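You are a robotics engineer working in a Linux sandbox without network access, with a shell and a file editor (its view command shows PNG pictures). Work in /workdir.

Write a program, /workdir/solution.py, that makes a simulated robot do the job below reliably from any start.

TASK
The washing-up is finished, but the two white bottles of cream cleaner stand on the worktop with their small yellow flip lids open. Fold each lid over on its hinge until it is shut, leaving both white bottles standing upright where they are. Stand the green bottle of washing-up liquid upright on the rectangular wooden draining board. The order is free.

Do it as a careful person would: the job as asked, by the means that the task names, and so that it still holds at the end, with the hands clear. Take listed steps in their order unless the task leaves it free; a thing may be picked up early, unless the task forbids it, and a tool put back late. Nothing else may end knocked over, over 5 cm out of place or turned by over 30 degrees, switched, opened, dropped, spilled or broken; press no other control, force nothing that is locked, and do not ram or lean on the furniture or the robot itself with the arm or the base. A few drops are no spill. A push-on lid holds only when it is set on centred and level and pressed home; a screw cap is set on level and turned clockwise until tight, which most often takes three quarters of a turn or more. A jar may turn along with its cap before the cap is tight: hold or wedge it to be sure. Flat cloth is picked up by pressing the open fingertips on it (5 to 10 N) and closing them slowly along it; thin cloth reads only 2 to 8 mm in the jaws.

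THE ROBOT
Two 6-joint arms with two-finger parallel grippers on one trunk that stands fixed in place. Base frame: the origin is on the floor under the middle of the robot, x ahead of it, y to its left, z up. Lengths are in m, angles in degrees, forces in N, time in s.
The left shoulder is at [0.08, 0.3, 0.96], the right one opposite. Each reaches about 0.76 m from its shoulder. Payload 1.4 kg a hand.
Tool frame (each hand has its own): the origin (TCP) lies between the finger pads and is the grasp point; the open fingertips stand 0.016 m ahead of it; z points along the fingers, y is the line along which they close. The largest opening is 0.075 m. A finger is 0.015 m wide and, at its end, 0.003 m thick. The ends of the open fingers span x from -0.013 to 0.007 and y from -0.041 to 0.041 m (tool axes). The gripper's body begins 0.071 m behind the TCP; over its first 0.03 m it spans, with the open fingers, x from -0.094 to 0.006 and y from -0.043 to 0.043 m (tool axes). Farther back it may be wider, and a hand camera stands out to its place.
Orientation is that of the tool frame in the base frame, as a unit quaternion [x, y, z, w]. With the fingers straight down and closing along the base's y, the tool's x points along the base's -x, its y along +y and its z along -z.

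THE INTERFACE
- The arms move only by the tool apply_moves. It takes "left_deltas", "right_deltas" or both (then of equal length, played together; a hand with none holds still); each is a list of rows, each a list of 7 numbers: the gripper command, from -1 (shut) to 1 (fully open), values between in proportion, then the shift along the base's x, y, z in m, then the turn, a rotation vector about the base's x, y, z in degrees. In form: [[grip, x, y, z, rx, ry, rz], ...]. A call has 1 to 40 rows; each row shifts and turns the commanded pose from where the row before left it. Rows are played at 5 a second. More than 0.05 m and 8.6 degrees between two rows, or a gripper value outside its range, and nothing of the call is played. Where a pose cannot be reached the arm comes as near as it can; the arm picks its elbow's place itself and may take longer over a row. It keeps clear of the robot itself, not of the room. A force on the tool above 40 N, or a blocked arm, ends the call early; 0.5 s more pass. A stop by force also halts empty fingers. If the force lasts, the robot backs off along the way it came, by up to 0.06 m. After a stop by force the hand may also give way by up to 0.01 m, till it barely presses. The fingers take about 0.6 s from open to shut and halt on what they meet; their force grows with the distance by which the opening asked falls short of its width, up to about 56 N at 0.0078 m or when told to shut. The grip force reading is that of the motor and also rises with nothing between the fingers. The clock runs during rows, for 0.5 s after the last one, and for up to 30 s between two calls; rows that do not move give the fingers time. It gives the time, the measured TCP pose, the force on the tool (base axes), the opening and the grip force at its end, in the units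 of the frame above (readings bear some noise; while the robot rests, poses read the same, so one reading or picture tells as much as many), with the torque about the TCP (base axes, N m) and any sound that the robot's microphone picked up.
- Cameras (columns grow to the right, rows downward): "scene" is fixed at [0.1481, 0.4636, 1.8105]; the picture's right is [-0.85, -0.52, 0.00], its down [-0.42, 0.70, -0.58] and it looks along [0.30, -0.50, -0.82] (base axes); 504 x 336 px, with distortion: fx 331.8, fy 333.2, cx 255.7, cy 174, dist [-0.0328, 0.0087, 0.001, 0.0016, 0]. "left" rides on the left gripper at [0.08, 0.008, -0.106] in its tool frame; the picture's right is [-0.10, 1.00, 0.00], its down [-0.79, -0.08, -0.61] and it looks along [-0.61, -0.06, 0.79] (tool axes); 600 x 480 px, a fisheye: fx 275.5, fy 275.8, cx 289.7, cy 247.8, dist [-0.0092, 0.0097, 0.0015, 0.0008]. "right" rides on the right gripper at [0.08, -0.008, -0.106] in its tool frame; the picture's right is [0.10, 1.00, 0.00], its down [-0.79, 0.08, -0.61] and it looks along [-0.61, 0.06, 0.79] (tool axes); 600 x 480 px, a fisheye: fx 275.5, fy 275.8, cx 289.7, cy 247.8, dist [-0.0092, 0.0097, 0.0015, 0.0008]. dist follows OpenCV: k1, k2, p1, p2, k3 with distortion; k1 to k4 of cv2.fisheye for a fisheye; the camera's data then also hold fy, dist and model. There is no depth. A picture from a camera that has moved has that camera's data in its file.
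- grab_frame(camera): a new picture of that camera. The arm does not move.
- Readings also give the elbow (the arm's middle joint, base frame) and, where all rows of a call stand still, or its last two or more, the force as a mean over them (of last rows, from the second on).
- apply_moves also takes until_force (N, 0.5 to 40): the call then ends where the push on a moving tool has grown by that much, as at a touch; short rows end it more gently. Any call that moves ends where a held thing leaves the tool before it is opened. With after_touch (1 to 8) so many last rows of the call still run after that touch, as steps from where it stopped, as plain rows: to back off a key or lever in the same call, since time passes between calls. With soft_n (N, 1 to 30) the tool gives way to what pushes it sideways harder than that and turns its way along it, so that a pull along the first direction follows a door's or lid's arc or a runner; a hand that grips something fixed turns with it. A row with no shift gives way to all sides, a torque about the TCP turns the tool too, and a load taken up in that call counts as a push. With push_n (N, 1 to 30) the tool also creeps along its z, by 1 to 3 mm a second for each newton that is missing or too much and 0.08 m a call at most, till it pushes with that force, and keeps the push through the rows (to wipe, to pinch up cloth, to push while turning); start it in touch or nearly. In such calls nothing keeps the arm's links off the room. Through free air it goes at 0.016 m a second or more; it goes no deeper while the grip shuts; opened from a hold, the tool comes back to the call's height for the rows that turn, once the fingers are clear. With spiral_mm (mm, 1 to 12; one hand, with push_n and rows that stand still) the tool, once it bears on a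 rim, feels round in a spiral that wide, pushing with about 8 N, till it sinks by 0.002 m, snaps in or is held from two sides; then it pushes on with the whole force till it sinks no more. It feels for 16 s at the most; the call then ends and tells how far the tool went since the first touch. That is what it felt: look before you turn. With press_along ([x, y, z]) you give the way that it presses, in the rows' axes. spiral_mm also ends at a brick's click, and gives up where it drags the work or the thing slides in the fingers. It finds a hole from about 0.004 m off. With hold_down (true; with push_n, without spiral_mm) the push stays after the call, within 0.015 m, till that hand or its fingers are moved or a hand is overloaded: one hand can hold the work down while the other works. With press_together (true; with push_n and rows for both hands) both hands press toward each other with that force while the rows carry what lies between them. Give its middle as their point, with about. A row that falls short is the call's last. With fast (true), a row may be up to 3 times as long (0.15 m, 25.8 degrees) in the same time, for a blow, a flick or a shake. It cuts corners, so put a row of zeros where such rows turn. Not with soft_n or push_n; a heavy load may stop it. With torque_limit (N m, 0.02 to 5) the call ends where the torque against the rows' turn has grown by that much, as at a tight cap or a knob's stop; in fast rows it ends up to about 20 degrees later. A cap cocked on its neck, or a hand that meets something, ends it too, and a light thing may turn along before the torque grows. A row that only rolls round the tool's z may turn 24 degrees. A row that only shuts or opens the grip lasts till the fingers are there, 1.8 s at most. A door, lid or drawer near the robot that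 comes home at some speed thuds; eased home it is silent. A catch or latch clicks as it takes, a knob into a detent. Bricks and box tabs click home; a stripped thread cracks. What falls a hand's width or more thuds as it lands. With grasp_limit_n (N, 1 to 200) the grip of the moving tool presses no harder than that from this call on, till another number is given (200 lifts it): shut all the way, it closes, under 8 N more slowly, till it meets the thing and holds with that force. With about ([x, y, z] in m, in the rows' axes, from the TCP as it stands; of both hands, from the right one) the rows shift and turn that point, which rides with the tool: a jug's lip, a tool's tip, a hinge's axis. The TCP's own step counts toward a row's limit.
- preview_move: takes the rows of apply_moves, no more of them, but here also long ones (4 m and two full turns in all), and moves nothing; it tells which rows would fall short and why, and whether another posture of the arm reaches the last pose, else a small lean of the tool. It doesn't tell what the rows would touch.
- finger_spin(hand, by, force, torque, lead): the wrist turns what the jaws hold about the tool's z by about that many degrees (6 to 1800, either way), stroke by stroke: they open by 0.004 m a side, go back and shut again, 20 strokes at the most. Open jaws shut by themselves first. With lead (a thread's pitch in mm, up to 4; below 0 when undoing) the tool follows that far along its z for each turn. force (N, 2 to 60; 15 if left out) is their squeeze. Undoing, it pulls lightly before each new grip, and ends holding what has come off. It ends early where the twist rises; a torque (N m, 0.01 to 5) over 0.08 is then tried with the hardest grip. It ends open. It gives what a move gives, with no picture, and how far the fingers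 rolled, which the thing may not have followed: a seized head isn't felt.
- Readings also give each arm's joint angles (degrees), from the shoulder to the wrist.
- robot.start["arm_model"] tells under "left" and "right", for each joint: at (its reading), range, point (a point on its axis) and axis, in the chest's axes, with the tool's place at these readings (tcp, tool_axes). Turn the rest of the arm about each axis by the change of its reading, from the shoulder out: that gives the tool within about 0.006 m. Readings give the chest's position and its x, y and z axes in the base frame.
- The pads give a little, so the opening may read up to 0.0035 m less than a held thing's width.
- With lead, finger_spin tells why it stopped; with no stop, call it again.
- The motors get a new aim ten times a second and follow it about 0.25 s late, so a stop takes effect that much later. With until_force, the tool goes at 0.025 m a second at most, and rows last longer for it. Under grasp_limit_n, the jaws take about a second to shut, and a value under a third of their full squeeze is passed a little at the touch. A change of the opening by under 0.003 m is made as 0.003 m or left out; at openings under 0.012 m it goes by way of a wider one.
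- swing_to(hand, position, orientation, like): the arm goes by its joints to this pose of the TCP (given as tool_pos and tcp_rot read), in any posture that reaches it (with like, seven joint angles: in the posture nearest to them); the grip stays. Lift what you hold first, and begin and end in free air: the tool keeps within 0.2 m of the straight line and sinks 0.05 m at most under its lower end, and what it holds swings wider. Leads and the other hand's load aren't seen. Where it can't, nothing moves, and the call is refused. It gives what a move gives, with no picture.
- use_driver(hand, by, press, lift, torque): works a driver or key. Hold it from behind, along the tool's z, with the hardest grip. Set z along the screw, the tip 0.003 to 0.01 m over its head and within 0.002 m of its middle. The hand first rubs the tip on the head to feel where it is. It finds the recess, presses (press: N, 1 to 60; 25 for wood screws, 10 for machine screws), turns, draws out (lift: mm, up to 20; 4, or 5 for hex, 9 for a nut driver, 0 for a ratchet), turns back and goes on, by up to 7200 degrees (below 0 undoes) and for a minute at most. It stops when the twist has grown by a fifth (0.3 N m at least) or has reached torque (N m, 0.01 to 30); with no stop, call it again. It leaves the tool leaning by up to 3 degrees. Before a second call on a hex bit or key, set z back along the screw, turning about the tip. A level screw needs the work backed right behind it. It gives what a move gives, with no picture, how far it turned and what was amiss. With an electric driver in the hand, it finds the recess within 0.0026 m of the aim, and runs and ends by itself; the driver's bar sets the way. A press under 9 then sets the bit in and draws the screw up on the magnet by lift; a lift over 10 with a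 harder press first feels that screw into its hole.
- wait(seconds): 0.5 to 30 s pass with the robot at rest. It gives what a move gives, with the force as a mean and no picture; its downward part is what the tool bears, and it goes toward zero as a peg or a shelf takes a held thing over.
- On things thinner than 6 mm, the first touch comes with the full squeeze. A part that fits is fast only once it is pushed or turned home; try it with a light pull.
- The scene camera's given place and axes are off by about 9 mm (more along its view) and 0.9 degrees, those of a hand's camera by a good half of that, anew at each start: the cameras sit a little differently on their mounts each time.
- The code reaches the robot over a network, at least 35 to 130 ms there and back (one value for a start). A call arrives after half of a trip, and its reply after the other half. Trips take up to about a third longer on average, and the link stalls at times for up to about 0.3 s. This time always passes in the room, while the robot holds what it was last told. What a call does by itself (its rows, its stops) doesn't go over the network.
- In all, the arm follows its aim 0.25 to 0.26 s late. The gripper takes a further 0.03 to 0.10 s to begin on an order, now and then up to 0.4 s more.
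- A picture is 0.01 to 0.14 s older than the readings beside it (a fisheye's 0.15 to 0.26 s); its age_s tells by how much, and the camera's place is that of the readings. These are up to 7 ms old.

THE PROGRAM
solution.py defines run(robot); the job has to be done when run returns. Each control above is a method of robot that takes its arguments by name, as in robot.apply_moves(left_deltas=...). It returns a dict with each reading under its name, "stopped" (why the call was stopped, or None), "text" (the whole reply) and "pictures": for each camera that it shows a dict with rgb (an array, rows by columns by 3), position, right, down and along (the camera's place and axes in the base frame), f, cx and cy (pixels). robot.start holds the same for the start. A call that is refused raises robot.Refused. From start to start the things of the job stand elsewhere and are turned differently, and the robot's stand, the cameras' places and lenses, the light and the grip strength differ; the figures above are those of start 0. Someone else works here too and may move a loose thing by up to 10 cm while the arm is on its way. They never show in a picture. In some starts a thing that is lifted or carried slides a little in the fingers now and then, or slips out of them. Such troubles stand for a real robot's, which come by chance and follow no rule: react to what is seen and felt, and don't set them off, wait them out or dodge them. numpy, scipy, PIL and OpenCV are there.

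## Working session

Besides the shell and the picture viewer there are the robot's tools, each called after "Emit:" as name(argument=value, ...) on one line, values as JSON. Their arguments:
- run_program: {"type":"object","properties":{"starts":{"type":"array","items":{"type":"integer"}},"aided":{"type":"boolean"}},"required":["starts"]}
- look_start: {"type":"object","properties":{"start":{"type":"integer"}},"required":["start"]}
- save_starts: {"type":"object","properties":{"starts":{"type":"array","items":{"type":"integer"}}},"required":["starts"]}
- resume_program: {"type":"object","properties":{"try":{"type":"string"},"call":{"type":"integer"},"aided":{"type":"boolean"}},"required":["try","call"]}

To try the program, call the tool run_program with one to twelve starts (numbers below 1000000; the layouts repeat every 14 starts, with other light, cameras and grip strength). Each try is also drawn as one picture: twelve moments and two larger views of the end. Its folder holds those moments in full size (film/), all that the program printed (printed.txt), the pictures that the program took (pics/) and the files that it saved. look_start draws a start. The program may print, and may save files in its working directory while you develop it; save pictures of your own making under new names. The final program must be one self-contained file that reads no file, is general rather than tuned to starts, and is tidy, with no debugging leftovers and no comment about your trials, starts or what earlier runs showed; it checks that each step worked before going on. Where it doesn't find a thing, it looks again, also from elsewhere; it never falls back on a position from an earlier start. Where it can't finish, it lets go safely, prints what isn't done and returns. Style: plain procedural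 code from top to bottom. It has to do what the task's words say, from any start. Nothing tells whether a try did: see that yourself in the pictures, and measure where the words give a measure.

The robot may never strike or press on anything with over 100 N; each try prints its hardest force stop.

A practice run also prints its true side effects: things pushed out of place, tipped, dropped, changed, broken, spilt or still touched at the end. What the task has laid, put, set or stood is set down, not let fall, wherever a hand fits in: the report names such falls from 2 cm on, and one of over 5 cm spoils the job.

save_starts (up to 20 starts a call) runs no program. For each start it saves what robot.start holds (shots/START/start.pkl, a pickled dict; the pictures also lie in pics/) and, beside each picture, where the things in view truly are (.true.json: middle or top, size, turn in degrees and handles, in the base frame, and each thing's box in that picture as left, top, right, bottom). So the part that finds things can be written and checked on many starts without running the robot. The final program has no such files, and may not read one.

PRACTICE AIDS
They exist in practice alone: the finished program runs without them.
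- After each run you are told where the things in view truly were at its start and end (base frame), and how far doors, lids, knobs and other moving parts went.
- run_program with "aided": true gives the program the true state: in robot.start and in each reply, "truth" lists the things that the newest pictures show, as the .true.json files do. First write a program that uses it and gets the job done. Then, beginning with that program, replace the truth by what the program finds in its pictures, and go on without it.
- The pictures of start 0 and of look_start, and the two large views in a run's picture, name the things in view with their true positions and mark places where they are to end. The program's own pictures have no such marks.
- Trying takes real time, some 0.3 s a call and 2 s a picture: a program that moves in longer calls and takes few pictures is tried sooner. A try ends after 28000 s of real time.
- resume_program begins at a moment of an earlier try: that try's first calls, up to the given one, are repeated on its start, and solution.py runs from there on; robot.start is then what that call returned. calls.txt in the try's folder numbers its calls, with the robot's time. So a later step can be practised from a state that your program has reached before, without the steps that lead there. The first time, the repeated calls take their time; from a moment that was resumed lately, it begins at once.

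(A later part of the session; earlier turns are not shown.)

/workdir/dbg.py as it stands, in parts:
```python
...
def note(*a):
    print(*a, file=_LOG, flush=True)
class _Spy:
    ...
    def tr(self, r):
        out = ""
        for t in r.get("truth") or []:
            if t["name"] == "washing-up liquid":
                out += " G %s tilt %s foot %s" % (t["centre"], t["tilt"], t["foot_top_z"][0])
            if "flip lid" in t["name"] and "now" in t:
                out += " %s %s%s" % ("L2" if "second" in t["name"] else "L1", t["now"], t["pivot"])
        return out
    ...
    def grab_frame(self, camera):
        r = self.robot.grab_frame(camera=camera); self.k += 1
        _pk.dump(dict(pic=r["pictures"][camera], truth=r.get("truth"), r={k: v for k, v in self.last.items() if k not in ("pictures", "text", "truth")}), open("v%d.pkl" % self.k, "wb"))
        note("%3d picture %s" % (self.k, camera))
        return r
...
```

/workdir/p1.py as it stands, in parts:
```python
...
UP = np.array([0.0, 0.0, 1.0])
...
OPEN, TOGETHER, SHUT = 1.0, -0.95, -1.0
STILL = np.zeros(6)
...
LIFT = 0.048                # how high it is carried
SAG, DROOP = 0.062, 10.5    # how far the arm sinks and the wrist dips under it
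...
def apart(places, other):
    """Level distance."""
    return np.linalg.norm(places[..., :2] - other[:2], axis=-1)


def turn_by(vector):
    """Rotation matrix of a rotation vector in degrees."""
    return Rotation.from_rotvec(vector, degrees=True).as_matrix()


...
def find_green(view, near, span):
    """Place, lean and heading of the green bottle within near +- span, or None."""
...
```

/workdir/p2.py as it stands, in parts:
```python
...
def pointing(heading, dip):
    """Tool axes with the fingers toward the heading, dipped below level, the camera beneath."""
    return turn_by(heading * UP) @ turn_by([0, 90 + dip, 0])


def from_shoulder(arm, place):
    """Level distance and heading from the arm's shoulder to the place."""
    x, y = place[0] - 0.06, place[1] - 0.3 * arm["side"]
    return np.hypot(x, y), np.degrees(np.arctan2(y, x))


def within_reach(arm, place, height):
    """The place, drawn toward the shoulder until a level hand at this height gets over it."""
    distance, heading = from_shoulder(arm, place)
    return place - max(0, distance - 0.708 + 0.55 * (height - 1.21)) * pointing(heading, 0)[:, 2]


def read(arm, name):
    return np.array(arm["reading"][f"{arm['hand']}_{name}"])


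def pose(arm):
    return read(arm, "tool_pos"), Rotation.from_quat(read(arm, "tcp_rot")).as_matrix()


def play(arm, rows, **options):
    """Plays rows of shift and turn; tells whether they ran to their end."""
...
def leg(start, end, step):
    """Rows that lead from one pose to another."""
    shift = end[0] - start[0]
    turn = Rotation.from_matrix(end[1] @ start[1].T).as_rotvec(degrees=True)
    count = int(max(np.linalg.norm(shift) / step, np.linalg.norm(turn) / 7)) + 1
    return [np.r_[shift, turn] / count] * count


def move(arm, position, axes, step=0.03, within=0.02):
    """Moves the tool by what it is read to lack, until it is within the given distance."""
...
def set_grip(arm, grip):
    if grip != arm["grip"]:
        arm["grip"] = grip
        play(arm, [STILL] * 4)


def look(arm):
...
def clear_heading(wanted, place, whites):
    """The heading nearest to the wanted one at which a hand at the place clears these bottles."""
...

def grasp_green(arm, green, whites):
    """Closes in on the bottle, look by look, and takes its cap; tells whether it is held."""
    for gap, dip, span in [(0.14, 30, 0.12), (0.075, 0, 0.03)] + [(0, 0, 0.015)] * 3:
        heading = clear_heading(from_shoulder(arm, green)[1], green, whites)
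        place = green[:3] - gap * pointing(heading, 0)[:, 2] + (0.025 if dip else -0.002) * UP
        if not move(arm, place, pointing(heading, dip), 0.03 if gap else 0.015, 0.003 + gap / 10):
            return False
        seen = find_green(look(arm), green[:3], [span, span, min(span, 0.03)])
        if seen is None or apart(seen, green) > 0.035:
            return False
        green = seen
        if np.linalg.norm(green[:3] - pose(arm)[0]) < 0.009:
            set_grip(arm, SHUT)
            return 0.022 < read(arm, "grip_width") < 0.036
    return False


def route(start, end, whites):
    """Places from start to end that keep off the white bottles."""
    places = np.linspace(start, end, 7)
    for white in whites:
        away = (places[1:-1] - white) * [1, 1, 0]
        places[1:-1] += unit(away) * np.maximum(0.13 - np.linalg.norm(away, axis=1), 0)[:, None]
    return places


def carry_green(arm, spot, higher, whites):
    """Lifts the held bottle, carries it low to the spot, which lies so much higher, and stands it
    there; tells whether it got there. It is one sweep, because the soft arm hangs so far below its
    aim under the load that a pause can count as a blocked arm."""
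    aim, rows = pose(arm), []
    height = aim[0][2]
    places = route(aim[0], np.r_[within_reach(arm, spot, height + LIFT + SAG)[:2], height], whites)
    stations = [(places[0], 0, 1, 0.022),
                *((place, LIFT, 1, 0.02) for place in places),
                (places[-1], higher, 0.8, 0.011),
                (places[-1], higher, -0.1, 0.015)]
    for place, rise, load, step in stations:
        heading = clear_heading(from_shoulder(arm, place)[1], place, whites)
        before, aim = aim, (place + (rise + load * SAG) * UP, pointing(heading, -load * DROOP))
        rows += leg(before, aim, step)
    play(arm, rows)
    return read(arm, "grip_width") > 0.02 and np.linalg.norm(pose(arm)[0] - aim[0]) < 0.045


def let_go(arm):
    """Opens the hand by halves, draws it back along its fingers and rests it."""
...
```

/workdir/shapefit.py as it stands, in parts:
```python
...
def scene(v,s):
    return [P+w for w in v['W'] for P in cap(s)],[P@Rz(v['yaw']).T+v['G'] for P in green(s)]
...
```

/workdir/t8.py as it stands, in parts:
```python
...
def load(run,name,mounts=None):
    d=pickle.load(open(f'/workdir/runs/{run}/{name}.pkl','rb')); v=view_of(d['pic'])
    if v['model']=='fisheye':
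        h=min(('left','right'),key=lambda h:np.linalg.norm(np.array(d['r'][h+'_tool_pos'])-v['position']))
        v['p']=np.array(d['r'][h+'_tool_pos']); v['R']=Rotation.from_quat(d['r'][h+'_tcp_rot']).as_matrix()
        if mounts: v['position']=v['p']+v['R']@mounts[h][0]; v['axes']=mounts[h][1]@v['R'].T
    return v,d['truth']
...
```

View /workdir/runs/039_start1009/film.png

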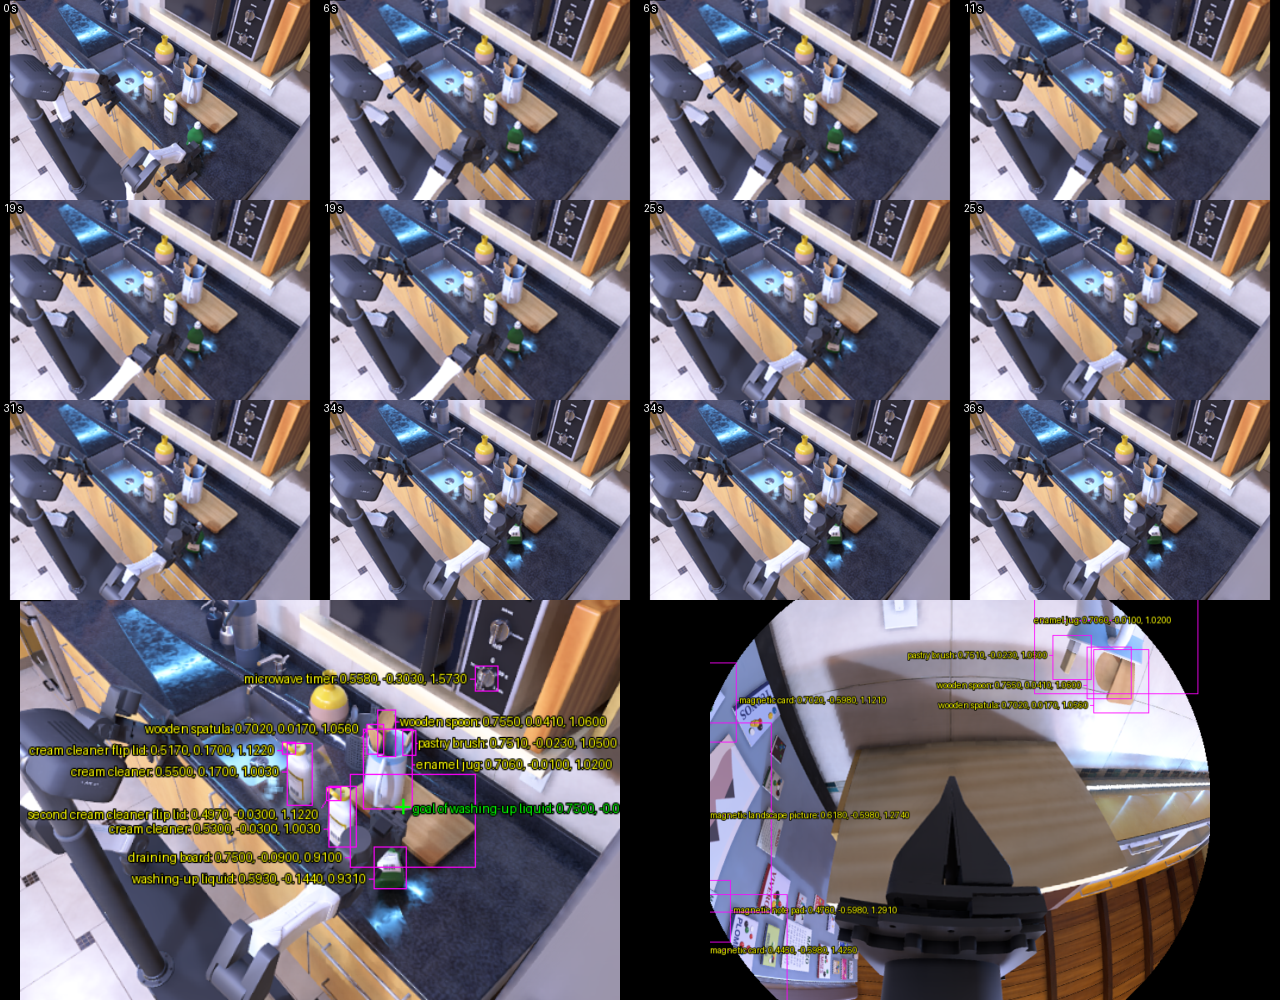

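```bash
cd /workdir && cp v038.py solution.py && ls runs/039_start1009/film runs/039_start1009/pics; grep -l "left the tool" runs/*/log.txt; grep -h -B3 -A1 "left the tool" runs/*/log.txt | grep -v "picture\|find_" | cut -c1-175 | sed 's/L1.*//' 
```

```text
runs/039_start1009/film:
00_0s.png
01_6s.png
02_6s.png
03_11s.png
04_19s.png
05_19s.png
06_25s.png
07_25s.png
08_31s.png
09_34s.png
10_34s.png
11_36s.png

runs/039_start1009/pics:
031_right.json
031_right.png
032_scene.json
032_scene.png
034_right.json
034_right.png
runs/019_start0/log.txt
runs/019_start4/log.txt
runs/025_start14/log.txt
runs/025_start29/log.txt
runs/027_start50/log.txt
runs/027_start62/log.txt
 48 t53.2 r n4 g-1.00 d[0 0 0] r[0 0 0] -> [ 0.4944 -0.2357  1.1275] y8.4 d-0.2 r-0.0 F[-1 -1  0] w0.0284/56     
 49 t55.1 r n7 g-1.00 d[ 0  0 56] r[  2 -11   0] -> [ 0.495  -0.2361  1.1323] y8.5 d-1.1 r-0.0 F[-1  0 -3] w0.0284/56     
 50 t56.4 r n4 g-1.00 d[-1  0 37] r[0 1 0] -> [ 0.497  -0.2359  1.214 ] y8.2 d-8.9 r0.3 F[1 0 0] w0.0000/43  stopped in row 4 (right hand): the held thing left the tool; the c
 51 t58.4 r n4 g1.00 d[0 0 0] r[0 0 0] -> [ 0.4973 -0.2357  1.213 ] y8.1 d-8.7 r0.2 F[0 0 0] w0.0748/0     
--
 21 t24.4 r n4 g-1.00 d[0 0 0] r[0 0 0] -> [ 0.5254 -0.2136  1.11  ] y10.5 d-0.0 r0.1 F[-3  0  0] w0.0281/60     
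 22 t26.6 r n7 g-1.00 d[ 0  0 56] r[  2 -11   0] -> [ 0.5295 -0.2128  1.1505] y10.6 d-8.5 r0.2 F[ 2  0 -2] w0.0000/44  stopped in row 7 (right hand): the held thing left the t
 23 t27.8 r n3 g-1.00 d[-4 -1  2] r[-2  8  0] -> [ 0.5263 -0.2135  1.1426] y10.6 d0.6 r0.1 F[ 0  0 -2] w0.0000/44     
--
 42 t49.3 r n4 g-1.00 d[0 0 0] r[0 0 0] -> [ 0.5285 -0.2123  1.1068] y10.7 d0.2 r-0.1 F[-3 -1  0] w0.0281/61     
 43 t51.3 r n7 g-1.00 d[ 0  0 56] r[  2 -11   0] -> [ 0.5309 -0.2126  1.1101] y10.6 d-1.0 r-0.1 F[-3 -1 -5] w0.0281/59     
 44 t52.8 r n4 g-1.00 d[-2  0 39] r[0 1 0] -> [ 0.5327 -0.2116  1.1932] y10.7 d-8.5 r0.1 F[2 0 0] w0.0000/46  stopped in row 4 (right hand): the held thing left the tool; the 
 45 t54.6 r n4 g1.00 d[0 0 0] r[0 0 0] -> [ 0.5329 -0.2122  1.192 ] y10.6 d-8.3 r0.0 F[0 1 0] w0.0751/0     
--
     neck_depth 0.009000000000000022
 24 t32.3 r n6 g-1.00 d[ 0  0 42] r[ 1 -8  0] -> [ 0.5213 -0.2329  1.1306] y8.4 d-0.9 r-0.1 F[-1  0  0] w0.0282/56  stopped in row 6 (right hand): the arm was blocked; the com
 25 t34.0 r n6 g-1.00 d[ 0  0 42] r[ 1 -8  0] -> [ 0.5216 -0.2321  1.1327] y8.4 d-1.9 r-0.1 F[ 5  0 -1] w0.0282/56     
 26 t36.2 r n7 g-1.00 d[-1 -1 40] r[0 2 0] -> [ 0.5209 -0.2338  1.2209] y8.1 d-9.5 r-0.0 F[0 0 0] w0.0000/36  stopped in row 6 (right hand): the held thing left the tool; the 
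 27 t38.0 r n4 g0.10 d[0 0 0] r[0 0 0] -> [ 0.5209 -0.2338  1.2209] y8.1 d-9.5 r-0.0 F[-2  0 -2] w0.0411/0     
--
121 t174.5 r n6 g-1.00 d[-4  0 35] r[ 1 -4  0] -> [ 0.5699 -0.2211  1.1272] y8.9 d6.9 r-0.0 F[ 0  0 -1] w0.0281/56  stopped in row 6 (right hand): the arm was blocked; the com
122 t176.3 r n6 g-1.00 d[ 0  0 42] r[ 1 -8  0] -> [ 0.5745 -0.2189  1.1448] y9.0 d2.4 r-0.1 F[-2 -1 -8] w0.0279/56     
123 t178.6 r n6 g-1.00 d[-7 -2 25] r[ 0 -2  0] -> [ 0.5693 -0.2212  1.1269] y8.8 d7.2 r-0.1 F[-1  0 -2] w0.0281/56  stopped in row 6 (right hand): the arm was blocked; the com
124 t180.4 r n6 g-1.00 d[ 0  0 42] r[ 1 -8  0] -> [ 0.5747 -0.2205  1.1986] y8.8 d-6.7 r-0.2 F[ 0 -1  0] w0.0000/43  stopped in row 5 (right hand): the held thing left the too
125 t182.0 r n4 g0.10 d[0 0 0] r[0 0 0] -> [ 0.5746 -0.22    1.1987] y8.8 d-6.7 r-0.2 F[ 0  1 -1] w0.0411/0     
--
     neck_depth 0.008000000000000021
247 t356.1 r n6 g-1.00 d[ 0  0 42] r[ 1 -8  0] -> [ 0.5696 -0.2195  1.132 ] y9.0 d-1.5 r0.1 F[-4 -1 -5] w0.0281/56     
248 t357.9 r n7 g-1.00 d[-1 -1 40] r[0 1 0] -> [ 0.5709 -0.2206  1.2161] y8.9 d-8.4 r0.2 F[ 1  0 -1] w0.0000/43  stopped in row 7 (right hand): the held thing left the tool; t
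249 t359.7 r n4 g0.10 d[0 0 0] r[0 0 0] -> [ 0.5711 -0.221   1.2156] y8.8 d-8.4 r0.2 F[ 0  0 -1] w0.0415/0     
--
     neck_depth 0.010000000000000023
301 t431.2 r n6 g-1.00 d[ 0  0 42] r[ 1 -8  0] -> [ 0.5939 -0.2165  1.133 ] y9.0 d-1.5 r-0.0 F[0 0 0] w0.0282/56     
302 t433.1 r n7 g-1.00 d[-1  1 40] r[0 1 0] -> [ 0.5977 -0.2168  1.2154] y8.8 d-8.5 r0.0 F[ 1  1 -2] w0.0000/39  stopped in row 7 (right hand): the held thing left the tool; t
303 t434.8 r n4 g0.10 d[0 0 0] r[0 0 0] -> [ 0.5979 -0.2167  1.2149] y8.8 d-8.5 r0.0 F[-1  0 -1] w0.0412/0     
--
     neck_depth 0.005000000000000018
 24 t30.9 r n6 g-1.00 d[ 0  0 42] r[ 1 -8  0] -> [ 0.504  -0.2427  1.0914] y7.1 d-0.6 r-0.3 F[0 0 0] w0.0306/50     
 25 t32.8 r n7 g-1.00 d[ 0 -1 41] r[0 1 0] -> [ 0.5056 -0.2439  1.1846] y7.1 d-9.3 r-0.0 F[2 2 1] w0.0000/34  stopped in row 7 (right hand): the held thing left the tool; the 
 26 t34.4 r n4 g0.10 d[0 0 0] r[0 0 0] -> [ 0.5056 -0.2436  1.1847] y7.1 d-9.5 r-0.0 F[0 0 1] w0.0412/0     
--
 25 t31.6 r n4 g-1.00 d[0 0 0] r[0 0 0] -> [ 0.4096 -0.194   1.0923] y16.6 d-0.2 r-0.0 F[-1  1  0] w0.0301/56     
 26 t33.9 r n32 g-1.00 d[294  88  14] r[0 1 0] -> [ 0.4144 -0.1935  1.2027] y16.9 d-10.8 r-0.1 F[ 0 -1  0] w0.0000/40  stopped in row 7 (right hand): the held thing left the t
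 27 t35.6 r n4 g0.10 d[0 0 0] r[0 0 0] -> [ 0.4144 -0.1933  1.2027] y16.9 d-10.8 r-0.1 F[0 0 0] w0.0412/0     
--
 21 t29.3 r n4 g-1.00 d[0 0 0] r[0 0 0] -> [ 0.4603 -0.3306  1.1051] y-4.5 d-0.2 r-0.1 F[-2  0  0] w0.0294/55     
 22 t31.5 r n32 g-1.00 d[236  76  14] r[-2  1  9] -> [ 0.4617 -0.3303  1.2115] y-4.2 d-10.8 r-0.1 F[0 0 0] w0.0000/42  stopped in row 6 (right hand): the held thing left the t
 23 t33.3 r n4 g0.10 d[0 0 0] r[0 0 0] -> [ 0.4618 -0.33    1.2115] y-4.2 d-10.8 r-0.1 F[0 0 0] w0.0418/0     
```

```bash
cd /workdir && cat > e15.py <<'EOF'


def run(robot):
    common = dict(robot=robot, reading=robot.start, grip=SHUT, mount_share=1, clicked=False)
    left, right = dict(common, hand="left", side=1), dict(common, hand="right", side=-1)
    note(pose(right)[0], read(right, "grip_width"), read(right, "grasp_force"), robot.tr(robot.start))
    robot.grab_frame(camera="right")
    whites = [np.array([0.514, 0.168, 1.105]), np.array([0.518, -0.024, 1.105])]
    print(carry_green(right, np.array([0.725, -0.174, 0.91]), 0.02, whites))
    robot.grab_frame(camera="right")
EOF
cat p1.py p2.py e15.py dbg.py > solution.py
```

```text
(no output)
```

Emit:
resume_program(try="037_start1009", call=23, aided=true)

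```text
start 1009: the program ran to its end; ended at 34 s after 3 calls; force stops 0; side effects: none; picture: runs/040_start1009/film.png
truly, at the start (base frame, m): cream cleaner flip lid middle [0.517, 0.17, 1.122], turned to 120.0 degrees (shut 0.0, open 150.0); second cream cleaner flip lid middle [0.497, -0.03, 1.122], turned to 120.0 degrees (shut 0.0, open 150.0); washing-up liquid middle [0.498, -0.241, 1.012], turned 124.0 degrees; draining board middle [0.75, -0.09, 0.91], turned -90.0 degrees; cream cleaner middle [0.55, 0.17, 1.003], turned 90.0 degrees; end top drawer middle [0.61, -0.277, 0.735], slid to 0.0 (shut 0.0, open 0.4); cream cleaner middle [0.53, -0.03, 1.003], turned 90.0 degrees; sink cupboard right door middle [0.423, 0.198, 0.481], turned to 0.0 degrees (shut 0.0, open 100.0)
truly, at the end (base frame, m): cream cleaner flip lid middle [0.517, 0.17, 1.122], turned to 120.0 degrees (shut 0.0, open 150.0); second cream cleaner flip lid middle [0.497, -0.03, 1.122], turned to 120.0 degrees (shut 0.0, open 150.0); washing-up liquid middle [0.5, -0.23, 1.014], turned 121.0 degrees; draining board middle [0.75, -0.09, 0.91], turned -90.0 degrees; cream cleaner middle [0.53, -0.03, 1.003], turned 90.0 degrees; pastry brush middle [0.751, -0.023, 1.05], turned -67.0 degrees; wooden spatula middle [0.702, 0.017, 1.056], turned 164.0 degrees; cream cleaner middle [0.55, 0.17, 1.003], turned 90.0 degrees; enamel jug middle [0.706, -0.01, 1.02], turned -148.0 degrees; magnetic note pad middle [0.476, -0.598, 1.291], turned -180.0 degrees; magnetic landscape picture middle [0.618, -0.598, 1.274], turned -180.0 degrees; microwave timer middle [0.558, -0.303, 1.573], turned to 0.0 degrees (shut 0.0, open 280.0); wooden spoon middle [0.755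, 0.041, 1.06], turned 63.0 degrees; magnetic card middle [0.702, -0.598, 1.121], turned 180.0 degrees; magnetic card middle [0.445, -0.598, 1.425], turned -180.0 degrees
truly, parts that move: cream cleaner flip lid turns from 0 (shut) to 150 (open) degrees: 120 at the start, 120 to 120 on the way, 120 at the end; second cream cleaner flip lid turns from 0 (shut) to 150 (open) degrees: 120 at the start, 120 to 120 on the way, 120 at the end; end top drawer slides from 0 (shut) to 400 (open) mm: 0 at the start, 0 to 0 on the way, 0 at the end; sink cupboard right door turns from 0 (shut) to 100 (open) degrees: 0 at the start, 0 to 0 on the way, 0 at the end; microwave timer turns from 0 (shut) to 280 (open) degrees: 0 at the start, 0 to 0 on the way, 0 at the end
False
```

```bash
cd /workdir && cp v038.py solution.py && cat runs/040_start1009/log.txt | cut -c1-330; python3 -c "
from PIL import Image
import glob
fs=sorted(glob.glob('runs/040_start1009/pics/*_right.png'))+sorted(glob.glob('runs/038_start1009/pics/*_right.png'))[-3:-1]
print(fs)
ims=[Image.open(f).convert('RGB').rotate(180) for f in fs]
m=Image.new('RGB',(1200,960))
for i,im in enumerate(ims[:4]): m.paste(im,((i%2)*600,(i//2)*480))
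m.save('tmp/m.png')
"
```

```text
[ 0.5039 -0.2475  1.0837] 0.0302 50.5  L1 120.0[0.53, 0.17, 1.107] L2 120.0[0.51, -0.03, 1.107] G [0.498, -0.244, 1.013] tilt 1 foot 0.899
  1 picture right
  2 t34.0 r n26 g-1.00 d[221  74  14] r[0 1 4] -> [ 0.5389 -0.2373  1.1893] y7.5 d-9.6 r0.2 F[1 0 1] w0.0000/39  stopped in row 9 (right hand): the held thing left the tool; the commanded pose is now the measured one   L1 120.0[0.53, 0.17, 1.107] L2 120.0[0.51, -0.03, 1.107] G [0.49, -0.229, 1.014] tilt 4 foot 0.899
  3 picture right
['runs/040_start1009/pics/030_right.png', 'runs/040_start1009/pics/032_right.png', 'runs/038_start1009/pics/022_right.png', 'runs/038_start1009/pics/026_right.png']
```

View /workdir/tmp/m.png

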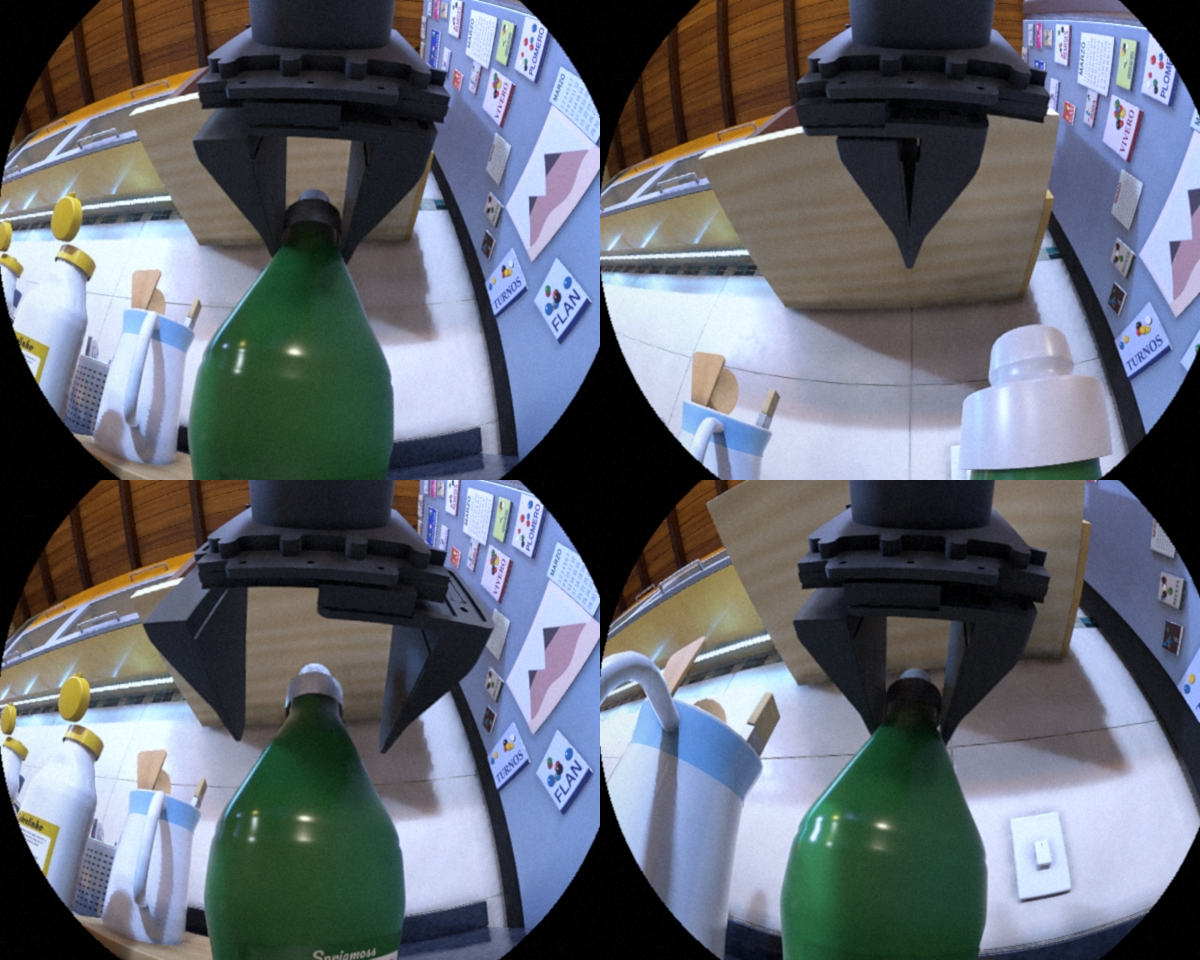

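```bash
cd /workdir
cat kin.py; python3 - <<'EOF'
import pickle,glob
s=pickle.load(open('/workdir/shots/1/start.pkl','rb'))
import pprint; pprint.pprint(s['arm_model']['right'],width=160)
EOF
python3 - <<'EOF'
import json,glob
for k in range(14):
    t=json.load(open(glob.glob('/workdir/shots/%d/pics/*scene.true.json'%k)[0]))
    t=t if isinstance(t,list) else t.get('things',t)
    out=[]
    for o in t:
        if o['name'] in('washing-up liquid','draining board','cream cleaner','enamel jug'): out.append((o['name'][:5],o.get('centre'),o.get('yaw',o.get('turn'))))
    print(k,out)
print([o for o in t if o['name']=='washing-up liquid'])
EOF
```

```text
import numpy as np, pickle
from scipy.spatial.transform import Rotation as Rot
from scipy.optimize import least_squares
D=pickle.load(open('/workdir/shots/0/start.pkl','rb'))
CH=np.array([0,0,0.96])
def fk(side,q,model=None):
    m=(model or D['arm_model'])[side]
    R=np.eye(3); t=np.zeros(3); pts=[]
    for i in range(7):
        p=np.array(m['point'][i]); a=np.array(m['axis'][i])
        pts.append(R@p+t+CH)
        if not a.any(): continue
        Ri=Rot.from_rotvec(a/np.linalg.norm(a)*np.radians(q[i]-m['at'][i])).as_matrix()
        t=R@(p-Ri@p)+t; R=R@Ri
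    return R@np.array(m['tcp'])+t+CH, R@np.array(m['tool_axes']).T, pts
def ori(yaw,dip,roll=0):
    # tool z points at azimuth yaw, dip degrees below level
    R0=np.array([[0,0,1],[0,1,0],[-1,0,0]],float)
    return Rot.from_euler('ZY',[yaw,dip],degrees=True).as_matrix()@R0@Rot.from_euler('z',roll,degrees=True).as_matrix()
def ik(side,p,R,q0=None):
    m=D['arm_model'][side]; idx=[0,1,3,4,5,6]
    lo=np.array([m['range'][i][0] for i in idx]); hi=np.array([m['range'][i][1] for i in idx])
    def full(x):
        q=np.zeros(7); q[idx]=x; return q
    def f(x):
        P,Q,_=fk(side,full(x))
        return np.r_[P-p,0.2*Rot.from_matrix(Q@R.T).as_rotvec()]
    r=least_squares(f,np.array([0,0,110,20,90,0.]) if q0 is None else np.array(q0)[idx],bounds=(lo,hi))
    return full(r.x),np.linalg.norm(r.fun)
if __name__=='__main__':
    np.set_printoptions(precision=3,suppress=True,linewidth=150)
    for dip in (0,15,25,35,45,60,75,90):
        for z in (1.0,1.1,1.2,1.3):
            ok=[x for x in np.arange(0.1,0.9,0.02) if ik('right',np.array([x,-0.3,z]),ori(0,dip))[1]<5e-4]
            print(dip,z,(round(min(ok),2),round(max(ok),2)) if ok else None,end='   ')
        print()
{'at': [-0.19, 8.03, 0.0, 118.44, 53.74, 90.07, -0.35],
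 'axis': [[0.0, 0.0, 1.0], [0.0033, 1.0, 0.0], [0.0, 0.0, 0.0], [0.0033, 1.0, 0.0], [0.0033, 1.0, 0.0], [-1.0, 0.0033, 0.0037], [-0.0037, -0.0012, -1.0]],
 'point': [[0.06, -0.3, -0.0409],
           [0.08, -0.3, 0.0],
           [0.08, -0.3, 0.0],
           [0.1169, -0.3002, 0.2614],
           [0.3496, -0.3009, 0.164],
           [0.3888, -0.3011, 0.0899],
           [0.3492, -0.301, 0.0547]],
 'range': [[-148.0, 173.0], [-88.0, 118.0], [0.0, 0.0], [2.0, 175.0], [-88.0, 88.0], [2.0, 178.0], [-118.0, 118.0]],
 'slides': [False, False, False, False, False, False, False],
 'tcp': [0.3047, -0.3013, -0.0761],
 'tool_axes': [[-1.0, -0.0027, 0.0037], [-0.0027, 1.0, -0.0012], [-0.0037, -0.0012, -1.0]]}
0 [('washi', [0.523, -0.231, 1.012], 124.0), ('drain', [0.75, -0.112, 0.91], -90.0), ('cream', [0.55, 0.148, 1.003], 90.0), ('cream', [0.53, -0.052, 1.003], 90.0)]
1 [('washi', [0.498, -0.241, 1.012], 124.0), ('drain', [0.75, -0.09, 0.91], -90.0), ('cream', [0.55, 0.17, 1.003], 90.0), ('cream', [0.53, -0.03, 1.003], 90.0)]
2 [('washi', [0.54, -0.318, 1.012], 2.0), ('drain', [0.75, -0.213, 0.91], -90.0), ('cream', [0.53, -0.153, 1.003], 90.0), ('cream', [0.55, 0.047, 1.003], 90.0)]
3 [('washi', [0.521, -0.265, 1.012], -9.0), ('drain', [0.75, 0.004, 0.91], -90.0), ('cream', [0.55, 0.264, 1.003], 90.0), ('cream', [0.53, 0.064, 1.003], 90.0)]
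4 [('washi', [0.514, -0.214, 1.012], -156.0), ('drain', [0.75, -0.119, 0.91], -90.0), ('cream', [0.55, 0.141, 1.003], 90.0), ('cream', [0.53, -0.059, 1.003], 90.0)]
5 [('washi', [0.506, -0.163, 1.012], -82.0), ('drain', [0.75, -0.119, 0.91], -90.0), ('cream', [0.55, 0.141, 1.003], 90.0), ('cream', [0.53, -0.059, 1.003], 90.0)]
6 [('washi', [0.459, -0.332, 1.013], -36.0), ('drain', [0.7, -0.167, 0.91], -90.0), ('cream', [0.48, -0.107, 1.003], 90.0), ('cream', [0.5, 0.093, 1.003], 90.0), ('ename', [0.656, -0.087, 1.02], -148.0)]
7 [('washi', [0.459, -0.127, 1.012], -64.0), ('drain', [0.75, -0.05, 0.91], -90.0), ('cream', [0.55, 0.21, 1.003], 90.0), ('cream', [0.53, 0.01, 1.003], 90.0)]
8 [('washi', [0.405, -0.195, 1.012], -48.0), ('drain', [0.733, 0.01, 0.91], -90.0), ('cream', [0.533, 0.27, 1.003], 90.0), ('cream', [0.513, 0.07, 1.003], 90.0)]
9 [('washi', [0.455, -0.308, 1.013], -20.0), ('drain', [0.7, -0.16, 0.91], -90.0), ('cream', [0.48, -0.1, 1.003], 90.0), ('cream', [0.5, 0.1, 1.003], 90.0), ('ename', [0.656, -0.08, 1.02], -148.0)]
10 [('washi', [0.412, -0.22, 1.012], 46.0), ('drain', [0.75, -0.111, 0.91], -90.0), ('cream', [0.53, -0.051, 1.003], 90.0), ('cream', [0.55, 0.149, 1.003], 90.0), ('ename', [0.706, -0.031, 1.02], -148.0)]
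11 [('washi', [0.497, -0.141, 1.012], 98.0), ('drain', [0.75, 0.091, 0.91], -90.0), ('cream', [0.55, 0.351, 1.003], 90.0), ('cream', [0.53, 0.151, 1.003], 90.0)]
12 [('washi', [0.437, -0.333, 1.012], 117.0), ('drain', [0.75, -0.237, 0.91], -90.0), ('cream', [0.53, -0.177, 1.003], 90.0), ('cream', [0.55, 0.023, 1.003], 90.0)]
13 [('washi', [0.404, -0.269, 1.012], -59.0), ('drain', [0.75, -0.173, 0.91], -90.0), ('cream', [0.55, 0.087, 1.003], 90.0), ('cream', [0.53, -0.113, 1.003], 90.0)]
[{'name': 'washing-up liquid', 'centre': [0.404, -0.269, 1.012], 'size': [0.078, 0.05, 0.225], 'yaw': -59.0, 'tilt': 0, 'foot_top_z': [0.9, 1.125], 'box': [293, 148, 318, 218]}]
```

```bash
cd /workdir && cat > t44.py <<'EOF'
import glob,re,sys
import numpy as np
num=r'[-+]?\d*\.?\d+(?:e[-+]?\d+)?'
for f in sorted(sum([glob.glob('runs/%s_*/log.txt'%r) for r in sys.argv[1:]],[])):
    L=open(f).read().split('\n')
    for i,l in enumerate(L):
        m=re.search(r' r n(\d+) g-1.00',l)
        if m and int(m.group(1))>18:
            leans=[]
            for k in L[:i]:
                if 'find_green [' in k:
                    v=[float(x) for x in re.findall(num,k)]; leans.append(v[3:6])
            def G(l):
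                m=re.search(r'G \[(.*?)\] tilt (\d+)',l)
                return (np.array(eval(m.group(1))),int(m.group(2))) if m else None
            a=G(l); b=[G(k) for k in L[i+1:i+4] if G(k)]
            roll=re.search(r' r(%s) F'%num,l).group(1); dip=re.search(r' d(%s) r'%num,l).group(1)
            s=' '.join('%5.1f/%4.1f'%(x[0],x[1]) for j,x in enumerate(leans) if j not in(1,2))
            print(f[5:17].ljust(12),'tilt',a and a[1],'shift',(np.round((a[0]-b[-1][0])*1000)[:2] if a and b else None),'r',roll,'d',dip,'|',s[:100],'SLIP' if 'left the' in l else '')
EOF
python3 t44.py 026 027 036 038
```

```text
026_start14/ tilt 3 shift [-5. -3.] r 0.1 d -2.8 |  -1.3/-0.2   1.2/-0.3  -1.0/ 0.0  -0.8/-0.5  -1.0/-1.3  -0.9/-1.7 
026_start17/ tilt 3 shift [5. 7.] r 0.4 d 1.7 |   0.4/ 0.4   1.0/ 0.2   0.9/ 0.5   1.4/ 0.7   2.8/ 0.6   0.8/ 0.7 
026_start18/ tilt 5 shift [-8. -6.] r -0.1 d -3.5 |  -1.2/-0.4  -1.0/-0.2  -1.6/ 0.3  -1.5/-0.2  -0.5/ 0.1  -0.6/-1.7  -1.1/-0.2   0.1/-0.5   1.0/-1.4   
026_start28/ tilt 1 shift [-2.  0.] r -0.1 d -2.8 |  -1.3/-0.0   1.2/-0.4  -1.1/-0.4  -0.9/-0.1  -1.2/-0.7  -1.8/-1.3 
026_start29/ tilt 2 shift [ 1. -4.] r 0.3 d -1.3 |  -1.8/-0.1  -2.0/-0.2  -2.4/ 0.0  -0.8/ 0.2  -0.7/-0.2  -0.9/-1.4 
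026_start42/ tilt 1 shift [-1. -1.] r -0.0 d -2.6 |  -1.4/-0.2   1.1/-0.5  -1.3/-0.5  -0.8/-0.5  -1.1/-0.8  -1.6/-1.4 
027_start39/ tilt 1 shift [-1. -1.] r -0.2 d -1.9 |   0.1/ 0.3   0.4/-0.4  -0.1/-0.1   1.9/ 0.6   0.5/-0.7   0.9/-0.5 
027_start40/ tilt 1 shift [2. 0.] r 0.0 d -0.6 |   0.2/-0.1  -0.3/-0.6   0.6/ 0.5   1.2/ 0.9   1.3/ 0.4   0.1/-0.9 
027_start41/ tilt 1 shift [ 2. -2.] r 0.1 d -0.5 |  -0.7/-0.2  -0.9/ 0.4   1.3/-0.2   0.5/-0.3   0.7/-0.5 
027_start44/ tilt 1 shift [ 0. -1.] r -0.1 d -1.1 |  -2.0/ 0.3  -1.7/ 0.6  -0.1/-0.0  -2.1/ 0.2  -0.0/-0.3   0.4/-0.5  -1.8/ 0.5  -1.2/ 0.3  -2.3/ 0.2   
027_start45/ tilt 3 shift [6. 4.] r 0.2 d -1.3 |   0.5/ 0.5   1.1/-0.0   0.9/ 0.5   1.4/ 0.6   3.0/ 1.1   1.7/ 0.3   1.0/ 0.9 
027_start46/ tilt 1 shift [ 0. -3.] r -0.1 d -0.9 |  -1.0/-0.2  -0.6/-0.3  -1.5/-0.0  -1.5/-0.1  -0.2/ 0.2  -0.0/-0.5  -1.5/-0.1 
027_start47/ tilt 0 shift [0. 0.] r -0.2 d -1.5 |  -0.6/ 0.1  -1.2/ 0.3  -0.9/ 0.0  -0.2/ 0.3  -0.1/ 0.6  -0.2/ 1.0 
027_start49/ tilt 0 shift [1. 1.] r -0.3 d -0.5 |  -0.8/-0.1  -1.3/-0.3  -1.7/ 0.1  -2.1/-0.4  -2.7/ 0.5  -1.9/ 1.2 
027_start50/ tilt 0 shift [-1. -1.] r -0.1 d -10.8 |   0.8/ 0.8   0.8/-0.2   1.0/ 1.1   2.3/ 1.2   2.2/ 0.5   1.5/ 1.1 SLIP
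027_start50/ tilt 0 shift [0. 0.] r -0.1 d -1.1 |   0.8/ 0.8   0.8/-0.2   1.0/ 1.1   2.3/ 1.2   2.2/ 0.5   1.5/ 1.1   0.8/ 1.0  -0.2/-0.2   0.4/-0.9   
027_start51/ tilt 1 shift [0. 1.] r -0.1 d -0.4 |   0.4/ 0.1   0.2/-0.1   0.3/ 0.3   1.1/-0.0   0.2/ 0.1   0.2/ 0.3 
027_start52/ tilt 0 shift [0. 0.] r 0.0 d -0.7 |   0.1/-0.1   0.6/-0.2   0.3/ 0.2   0.7/ 0.2   0.7/ 0.2   1.3/ 1.4   1.2/ 0.6 
027_start62/ tilt 1 shift [0. 1.] r -0.1 d -10.8 |   0.1/-0.2   0.7/-0.2  -0.8/ 0.1  -0.2/ 0.3  -0.9/ 0.6   0.1/-0.2 SLIP
027_start62/ tilt 0 shift [1. 1.] r 0.0 d -0.0 |   0.1/-0.2   0.7/-0.2  -0.8/ 0.1  -0.2/ 0.3  -0.9/ 0.6   0.1/-0.2   0.3/-0.3  -0.1/ 0.0   0.7/-1.3   
036_start78/ tilt 1 shift [1. 4.] r -0.3 d -0.6 |   1.1/ 0.8   1.2/-1.6   1.7/ 0.9   3.3/-0.0   3.5/ 0.6 
036_start79/ tilt 1 shift [0. 2.] r -0.3 d -0.6 |   1.1/ 0.6   2.6/-0.3   0.7/ 0.4   1.5/ 0.1   4.0/ 0.2 
036_start80/ tilt 0 shift [-1.  0.] r 0.3 d -1.2 |   0.2/-0.0   0.6/-1.0   0.7/ 0.1   1.1/-0.1   0.9/-0.2 
036_start81/ tilt 1 shift [-1. -1.] r -0.4 d -1.8 |   0.6/ 0.1   0.9/-0.4   0.7/-0.1   1.1/ 0.1   1.7/ 0.5 
036_start82/ tilt 1 shift [-1.  2.] r 0.3 d -0.7 |  -0.1/-0.3  -1.0/-1.1   0.8/ 0.5   0.7/ 0.5   0.3/-0.1 
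036_start83/ tilt 1 shift [ 2. -2.] r 0.1 d -0.2 |  -0.8/ 0.3  -0.1/ 0.5   1.6/-0.0  -0.6/ 0.5 
036_start84/ tilt 1 shift [-2. -1.] r 0.1 d -1.5 |  -1.7/ 0.2   1.3/-0.4  -1.7/-0.0  -1.5/-0.2  -2.3/-1.4 
036_start85/ tilt 4 shift [ 1. -8.] r 0.7 d -1.5 |  -2.9/ 0.4  -3.0/-0.4  -3.4/ 0.6  -1.8/ 0.4  -5.8/-0.3 
036_start86/ tilt 4 shift [ 0. -7.] r 0.0 d -1.8 |  -3.6/-0.2  -3.0/-0.1  -5.1/-0.0  -4.7/-0.2  -3.5/ 0.3 
036_start87/ tilt 2 shift [-1.  3.] r 0.1 d -1.4 |   0.9/ 0.4   2.1/ 0.2   1.5/ 0.2   3.3/-0.2   1.8/-0.3   7.1/ 0.7 
036_start88/ tilt 1 shift [ 0. -1.] r 0.1 d -1.2 |  -1.4/-0.0  -1.1/ 0.0  -1.8/-0.0  -3.1/-0.1  -1.9/ 0.1  -2.5/ 0.1 
036_start89/ tilt 1 shift [ 1. -1.] r -0.3 d -0.8 |  -0.9/ 0.2  -1.4/ 0.0  -1.3/ 1.0   0.2/ 0.7  -0.3/ 1.3 
038_start100 tilt 5 shift [ 2. -4.] r 0.5 d -0.8 |  -2.7/ 0.5  -2.9/-0.7  -3.1/ 0.7  -0.9/ 0.3  -5.6/-0.1 
```

```bash
cd /workdir && cp p2.py p2_038.py && cp p1.py p1_038.py && python3 - <<'EOF'
s=open('p2.py').read()
old=s[s.index('def grasp_green'):s.index('def route')]
new='''def grasp_green(arm, green, whites):
    """Closes in on the bottle, look by look, and takes its cap; tells whether it is held. The hand
    leans as the bottle seems to, which is the readings' error, so that the bottle hangs plumb."""
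    leans = []
    for gap, dip, span in [(0.14, 30, 0.12), (0.075, 0, 0.03)] + [(0, 0, 0.015)] * 3:
        leans.append(green[3:5])
        heading = clear_heading(from_shoulder(arm, green)[1], green, whites)
        place = green[:3] - gap * pointing(heading, 0)[:, 2] + (0.025 if dip else -0.002) * UP
        axes = turn_by([*np.mean(leans, 0), 0]) @ pointing(heading, dip)
        if not move(arm, place, axes, 0.03 if gap else 0.015, 0.003 + gap / 10):
            return False
        seen = find_green(look(arm), green[:3], [span, span, min(span, 0.03)])
        if seen is None or apart(seen, green) > 0.035:
            return False
        green = seen
        if np.linalg.norm(green[:3] - pose(arm)[0]) < 0.009:
            set_grip(arm, SHUT)
            return 0.022 < read(arm, "grip_width") < 0.036
    return False


'''
s=s.replace(old,new)
old=s[s.index('    aim, rows = pose(arm), []'):s.index('    play(arm, rows)\n    return read')]
new='''    aim = start, axes = pose(arm)
    hold, rows = pointing(np.degrees(np.arctan2(axes[1, 2], axes[0, 2])), 0).T @ axes, []
    end = np.r_[within_reach(arm, spot, start[2] + LIFT + SAG)[:2], start[2]]
    stations = [(start, 0, 1, 0.022),
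                *((place, LIFT, 1, 0.02) for place in route(start, end, whites)),
                (end, higher, 0.8, 0.011),
                (end, higher, -0.1, 0.015)]
    for place, rise, load, step in stations:
        heading = clear_heading(from_shoulder(arm, place)[1], place, whites)
        axes = pointing(heading, -load * DROOP) @ hold
        before, aim = aim, (place + (rise + load * SAG) * UP, axes)
        rows += leg(before, aim, step)
'''
s=s.replace(old,new)
open('p2.py','w').write(s)
EOF
cat > e16.py <<'EOF'


def run(robot):
    import os
    rng = np.random.default_rng(int.from_bytes(os.urandom(4), "big"))
    common = dict(robot=robot, reading=robot.start, grip=OPEN, mount_share=-1, clicked=False)
    left, right = dict(common, hand="left", side=1), dict(common, hand="right", side=-1)
    whites = [np.array([0.514, 0.168, 1.105]), np.array([0.518, -0.024, 1.105])]
    green = np.array([0.4882, -0.2377, 1.0884, -2.9, -0.67, 124])
    green[:3] += rng.normal(0, 0.002, 3)
    print(grasp_green(right, green, whites), carry_green(right, np.array([0.725, -0.174, 0.91]), 0.02, whites), right["reading"]["stopped"], robot.tr(right["reading"]).split(" G ")[1:])
    let_go(right)
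    look(right)
EOF
cat p1.py p2.py e16.py dbg.py > solution.py
```

```text
(no output)
```

Emit:
resume_program(try="037_start1009", call=12, aided=true)

```text
start 1009: the program ran to its end; ended at 35 s after 14 calls; force stops 0; side effects: washing up liquid tipped; washing up liquid on the floor; picture: runs/041_start1009/film.png
truly, at the start (base frame, m): cream cleaner flip lid middle [0.517, 0.17, 1.122], turned to 120.0 degrees (shut 0.0, open 150.0); second cream cleaner flip lid middle [0.497, -0.03, 1.122], turned to 120.0 degrees (shut 0.0, open 150.0); washing-up liquid middle [0.498, -0.241, 1.012], turned 124.0 degrees; draining board middle [0.75, -0.09, 0.91], turned -90.0 degrees; cream cleaner middle [0.55, 0.17, 1.003], turned 90.0 degrees; end top drawer middle [0.61, -0.277, 0.735], slid to 0.0 (shut 0.0, open 0.4); cream cleaner middle [0.53, -0.03, 1.003], turned 90.0 degrees; sink cupboard right door middle [0.423, 0.198, 0.481], turned to 0.0 degrees (shut 0.0, open 100.0)
truly, at the end (base frame, m): cream cleaner flip lid middle [0.517, 0.17, 1.122], turned to 120.0 degrees (shut 0.0, open 150.0); second cream cleaner flip lid middle [0.497, -0.03, 1.122], turned to 120.0 degrees (shut 0.0, open 150.0); washing-up liquid middle [-0.058, -0.273, 0.025], turned -99.0 degrees; draining board middle [0.75, -0.09, 0.91], turned -90.0 degrees; cream cleaner middle [0.55, 0.17, 1.003], turned 90.0 degrees; magnetic card middle [0.457, -0.598, 1.13], turned -180.0 degrees; cream cleaner middle [0.53, -0.03, 1.003], turned 90.0 degrees; magnetic note pad middle [0.476, -0.598, 1.291], turned -180.0 degrees; magnetic card middle [0.541, -0.598, 1.135], turned 180.0 degrees
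truly, parts that move: cream cleaner flip lid turns from 0 (shut) to 150 (open) degrees: 120 at the start, 120 to 120 on the way, 120 at the end; second cream cleaner flip lid turns from 0 (shut) to 150 (open) degrees: 120 at the start, 120 to 120 on the way, 120 at the end; end top drawer slides from 0 (shut) to 400 (open) mm: 0 at the start, 0 to 0 on the way, 0 at the end; sink cupboard right door turns from 0 (shut) to 100 (open) degrees: 0 at the start, 0 to 0 on the way, 0 at the end; microwave timer turns from 0 (shut) to 280 (open) degrees: 0 at the start, 0 to 0 on the way, 0 at the end
True False stopped in row 8 (right hand): the held thing left the tool; the commanded pose is now the measured one ['[0.385, -0.333, 0.94] tilt 99 foot 0.877']
```

```bash
cd /workdir && cut -c1-250 runs/041_start1009/log.txt | sed 's/L1.* G / G /'
```

```text
  1 t15.3 r n6 g1.00 d[  41  -58 -106] r[-2 -8  4] -> [ 0.351  -0.2586  1.113 ] y6.3 d30.0 r-3.1 F[2 0 4] w0.0749/0      G [0.498, -0.241, 1.012] tilt 0 foot 0.9
  2 picture right
     camera_mount 0.8902439024390244
     find_green [  0.4989  -0.2361   1.0833  -3.2295   0.5772 124.136 ]
  3 t18.4 r n6 g1.00 d[ 74  12 -32] r[  4 -29   2] -> [ 0.4241 -0.2458  1.0846] y8.4 d0.0 r-2.5 F[0 1 1] w0.0749/0      G [0.498, -0.241, 1.012] tilt 0 foot 0.9
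  4 picture right
     find_green [ 0.5033 -0.2434  1.083  -1.2342  0.2394 68.1733]
  5 t21.1 r n7 g1.00 d[79  2 -4] r[ 0  0 -1] -> [ 0.5013 -0.242   1.0723] y7.6 d1.6 r-2.7 F[-3  1  0] w0.0749/0      G [0.498, -0.241, 1.012] tilt 0 foot 0.9
  6 t22.1 r n2 g1.00 d[ 2 -1  9] r[ 0 -1  0] -> [ 0.5033 -0.243   1.08  ] y7.3 d0.1 r-2.6 F[-3  0  0] w0.0749/0      G [0.498, -0.241, 1.012] tilt 0 foot 0.9
  7 picture right
     find_green [  0.5031  -0.2443   1.0849  -6.0006   0.0394 132.1414]
  8 t24.6 r n4 g-1.00 d[0 0 0] r[0 0 0] -> [ 0.5041 -0.2452  1.0816] y7.1 d-0.0 r-3.3 F[-3 -1  0] w0.0304/51      G [0.498, -0.242, 1.013] tilt 1 foot 0.9
  9 t27.3 r n26 g-1.00 d[221  71  14] r[-1  1  4] -> [ 0.5378 -0.2368  1.1904] y7.4 d-10.6 r-2.8 F[ 0 -1  0] w0.0000/39  stopped in row 8 (right hand): the held thing left the tool; the commanded pose is now the measured one   L1 120.0[0.53, 0.17, 1.
 10 t28.9 r n4 g0.10 d[0 0 0] r[0 0 0] -> [ 0.5378 -0.2366  1.1904] y7.4 d-10.6 r-2.8 F[ 0  0 -1] w0.0411/0   thud   G [-0.059, -0.273, 0.025] tilt 90 foot -0.002
 11 t30.5 r n4 g1.00 d[0 0 0] r[0 0 0] -> [ 0.5378 -0.2369  1.1904] y7.4 d-10.6 r-2.8 F[1 0 0] w0.0749/0      G [-0.058, -0.273, 0.025] tilt 90 foot -0.001
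 12 t32.7 r n8 g1.00 d[-196  -25    0] r[0 0 0] -> [ 0.3425 -0.2622  1.1964] y7.7 d-11.5 r-2.6 F[ 2 -2  2] w0.0749/0      G [-0.058, -0.273, 0.025] tilt 90 foot -0.002
 13 t35.1 r n9 g1.00 d[-73 -18 -56] r[-1 50 -8] -> [ 0.27   -0.2789  1.1319] y-0.2 d38.6 r-0.5 F[ 0 -2 -4] w0.0749/0      G [-0.058, -0.273, 0.025] tilt 90 foot -0.002
 14 picture right
```

```bash
cd /workdir
cat > e17.py <<'EOF'


def set_grip(arm, grip):
    if grip != arm["grip"]:
        arm["grip"] = grip
        play(arm, [STILL] * 4, **({"grasp_limit_n": 18} if grip == SHUT else {}))
EOF
cat p1.py p2.py e17.py e16.py dbg.py > solution.py
```

```text
(no output)
```

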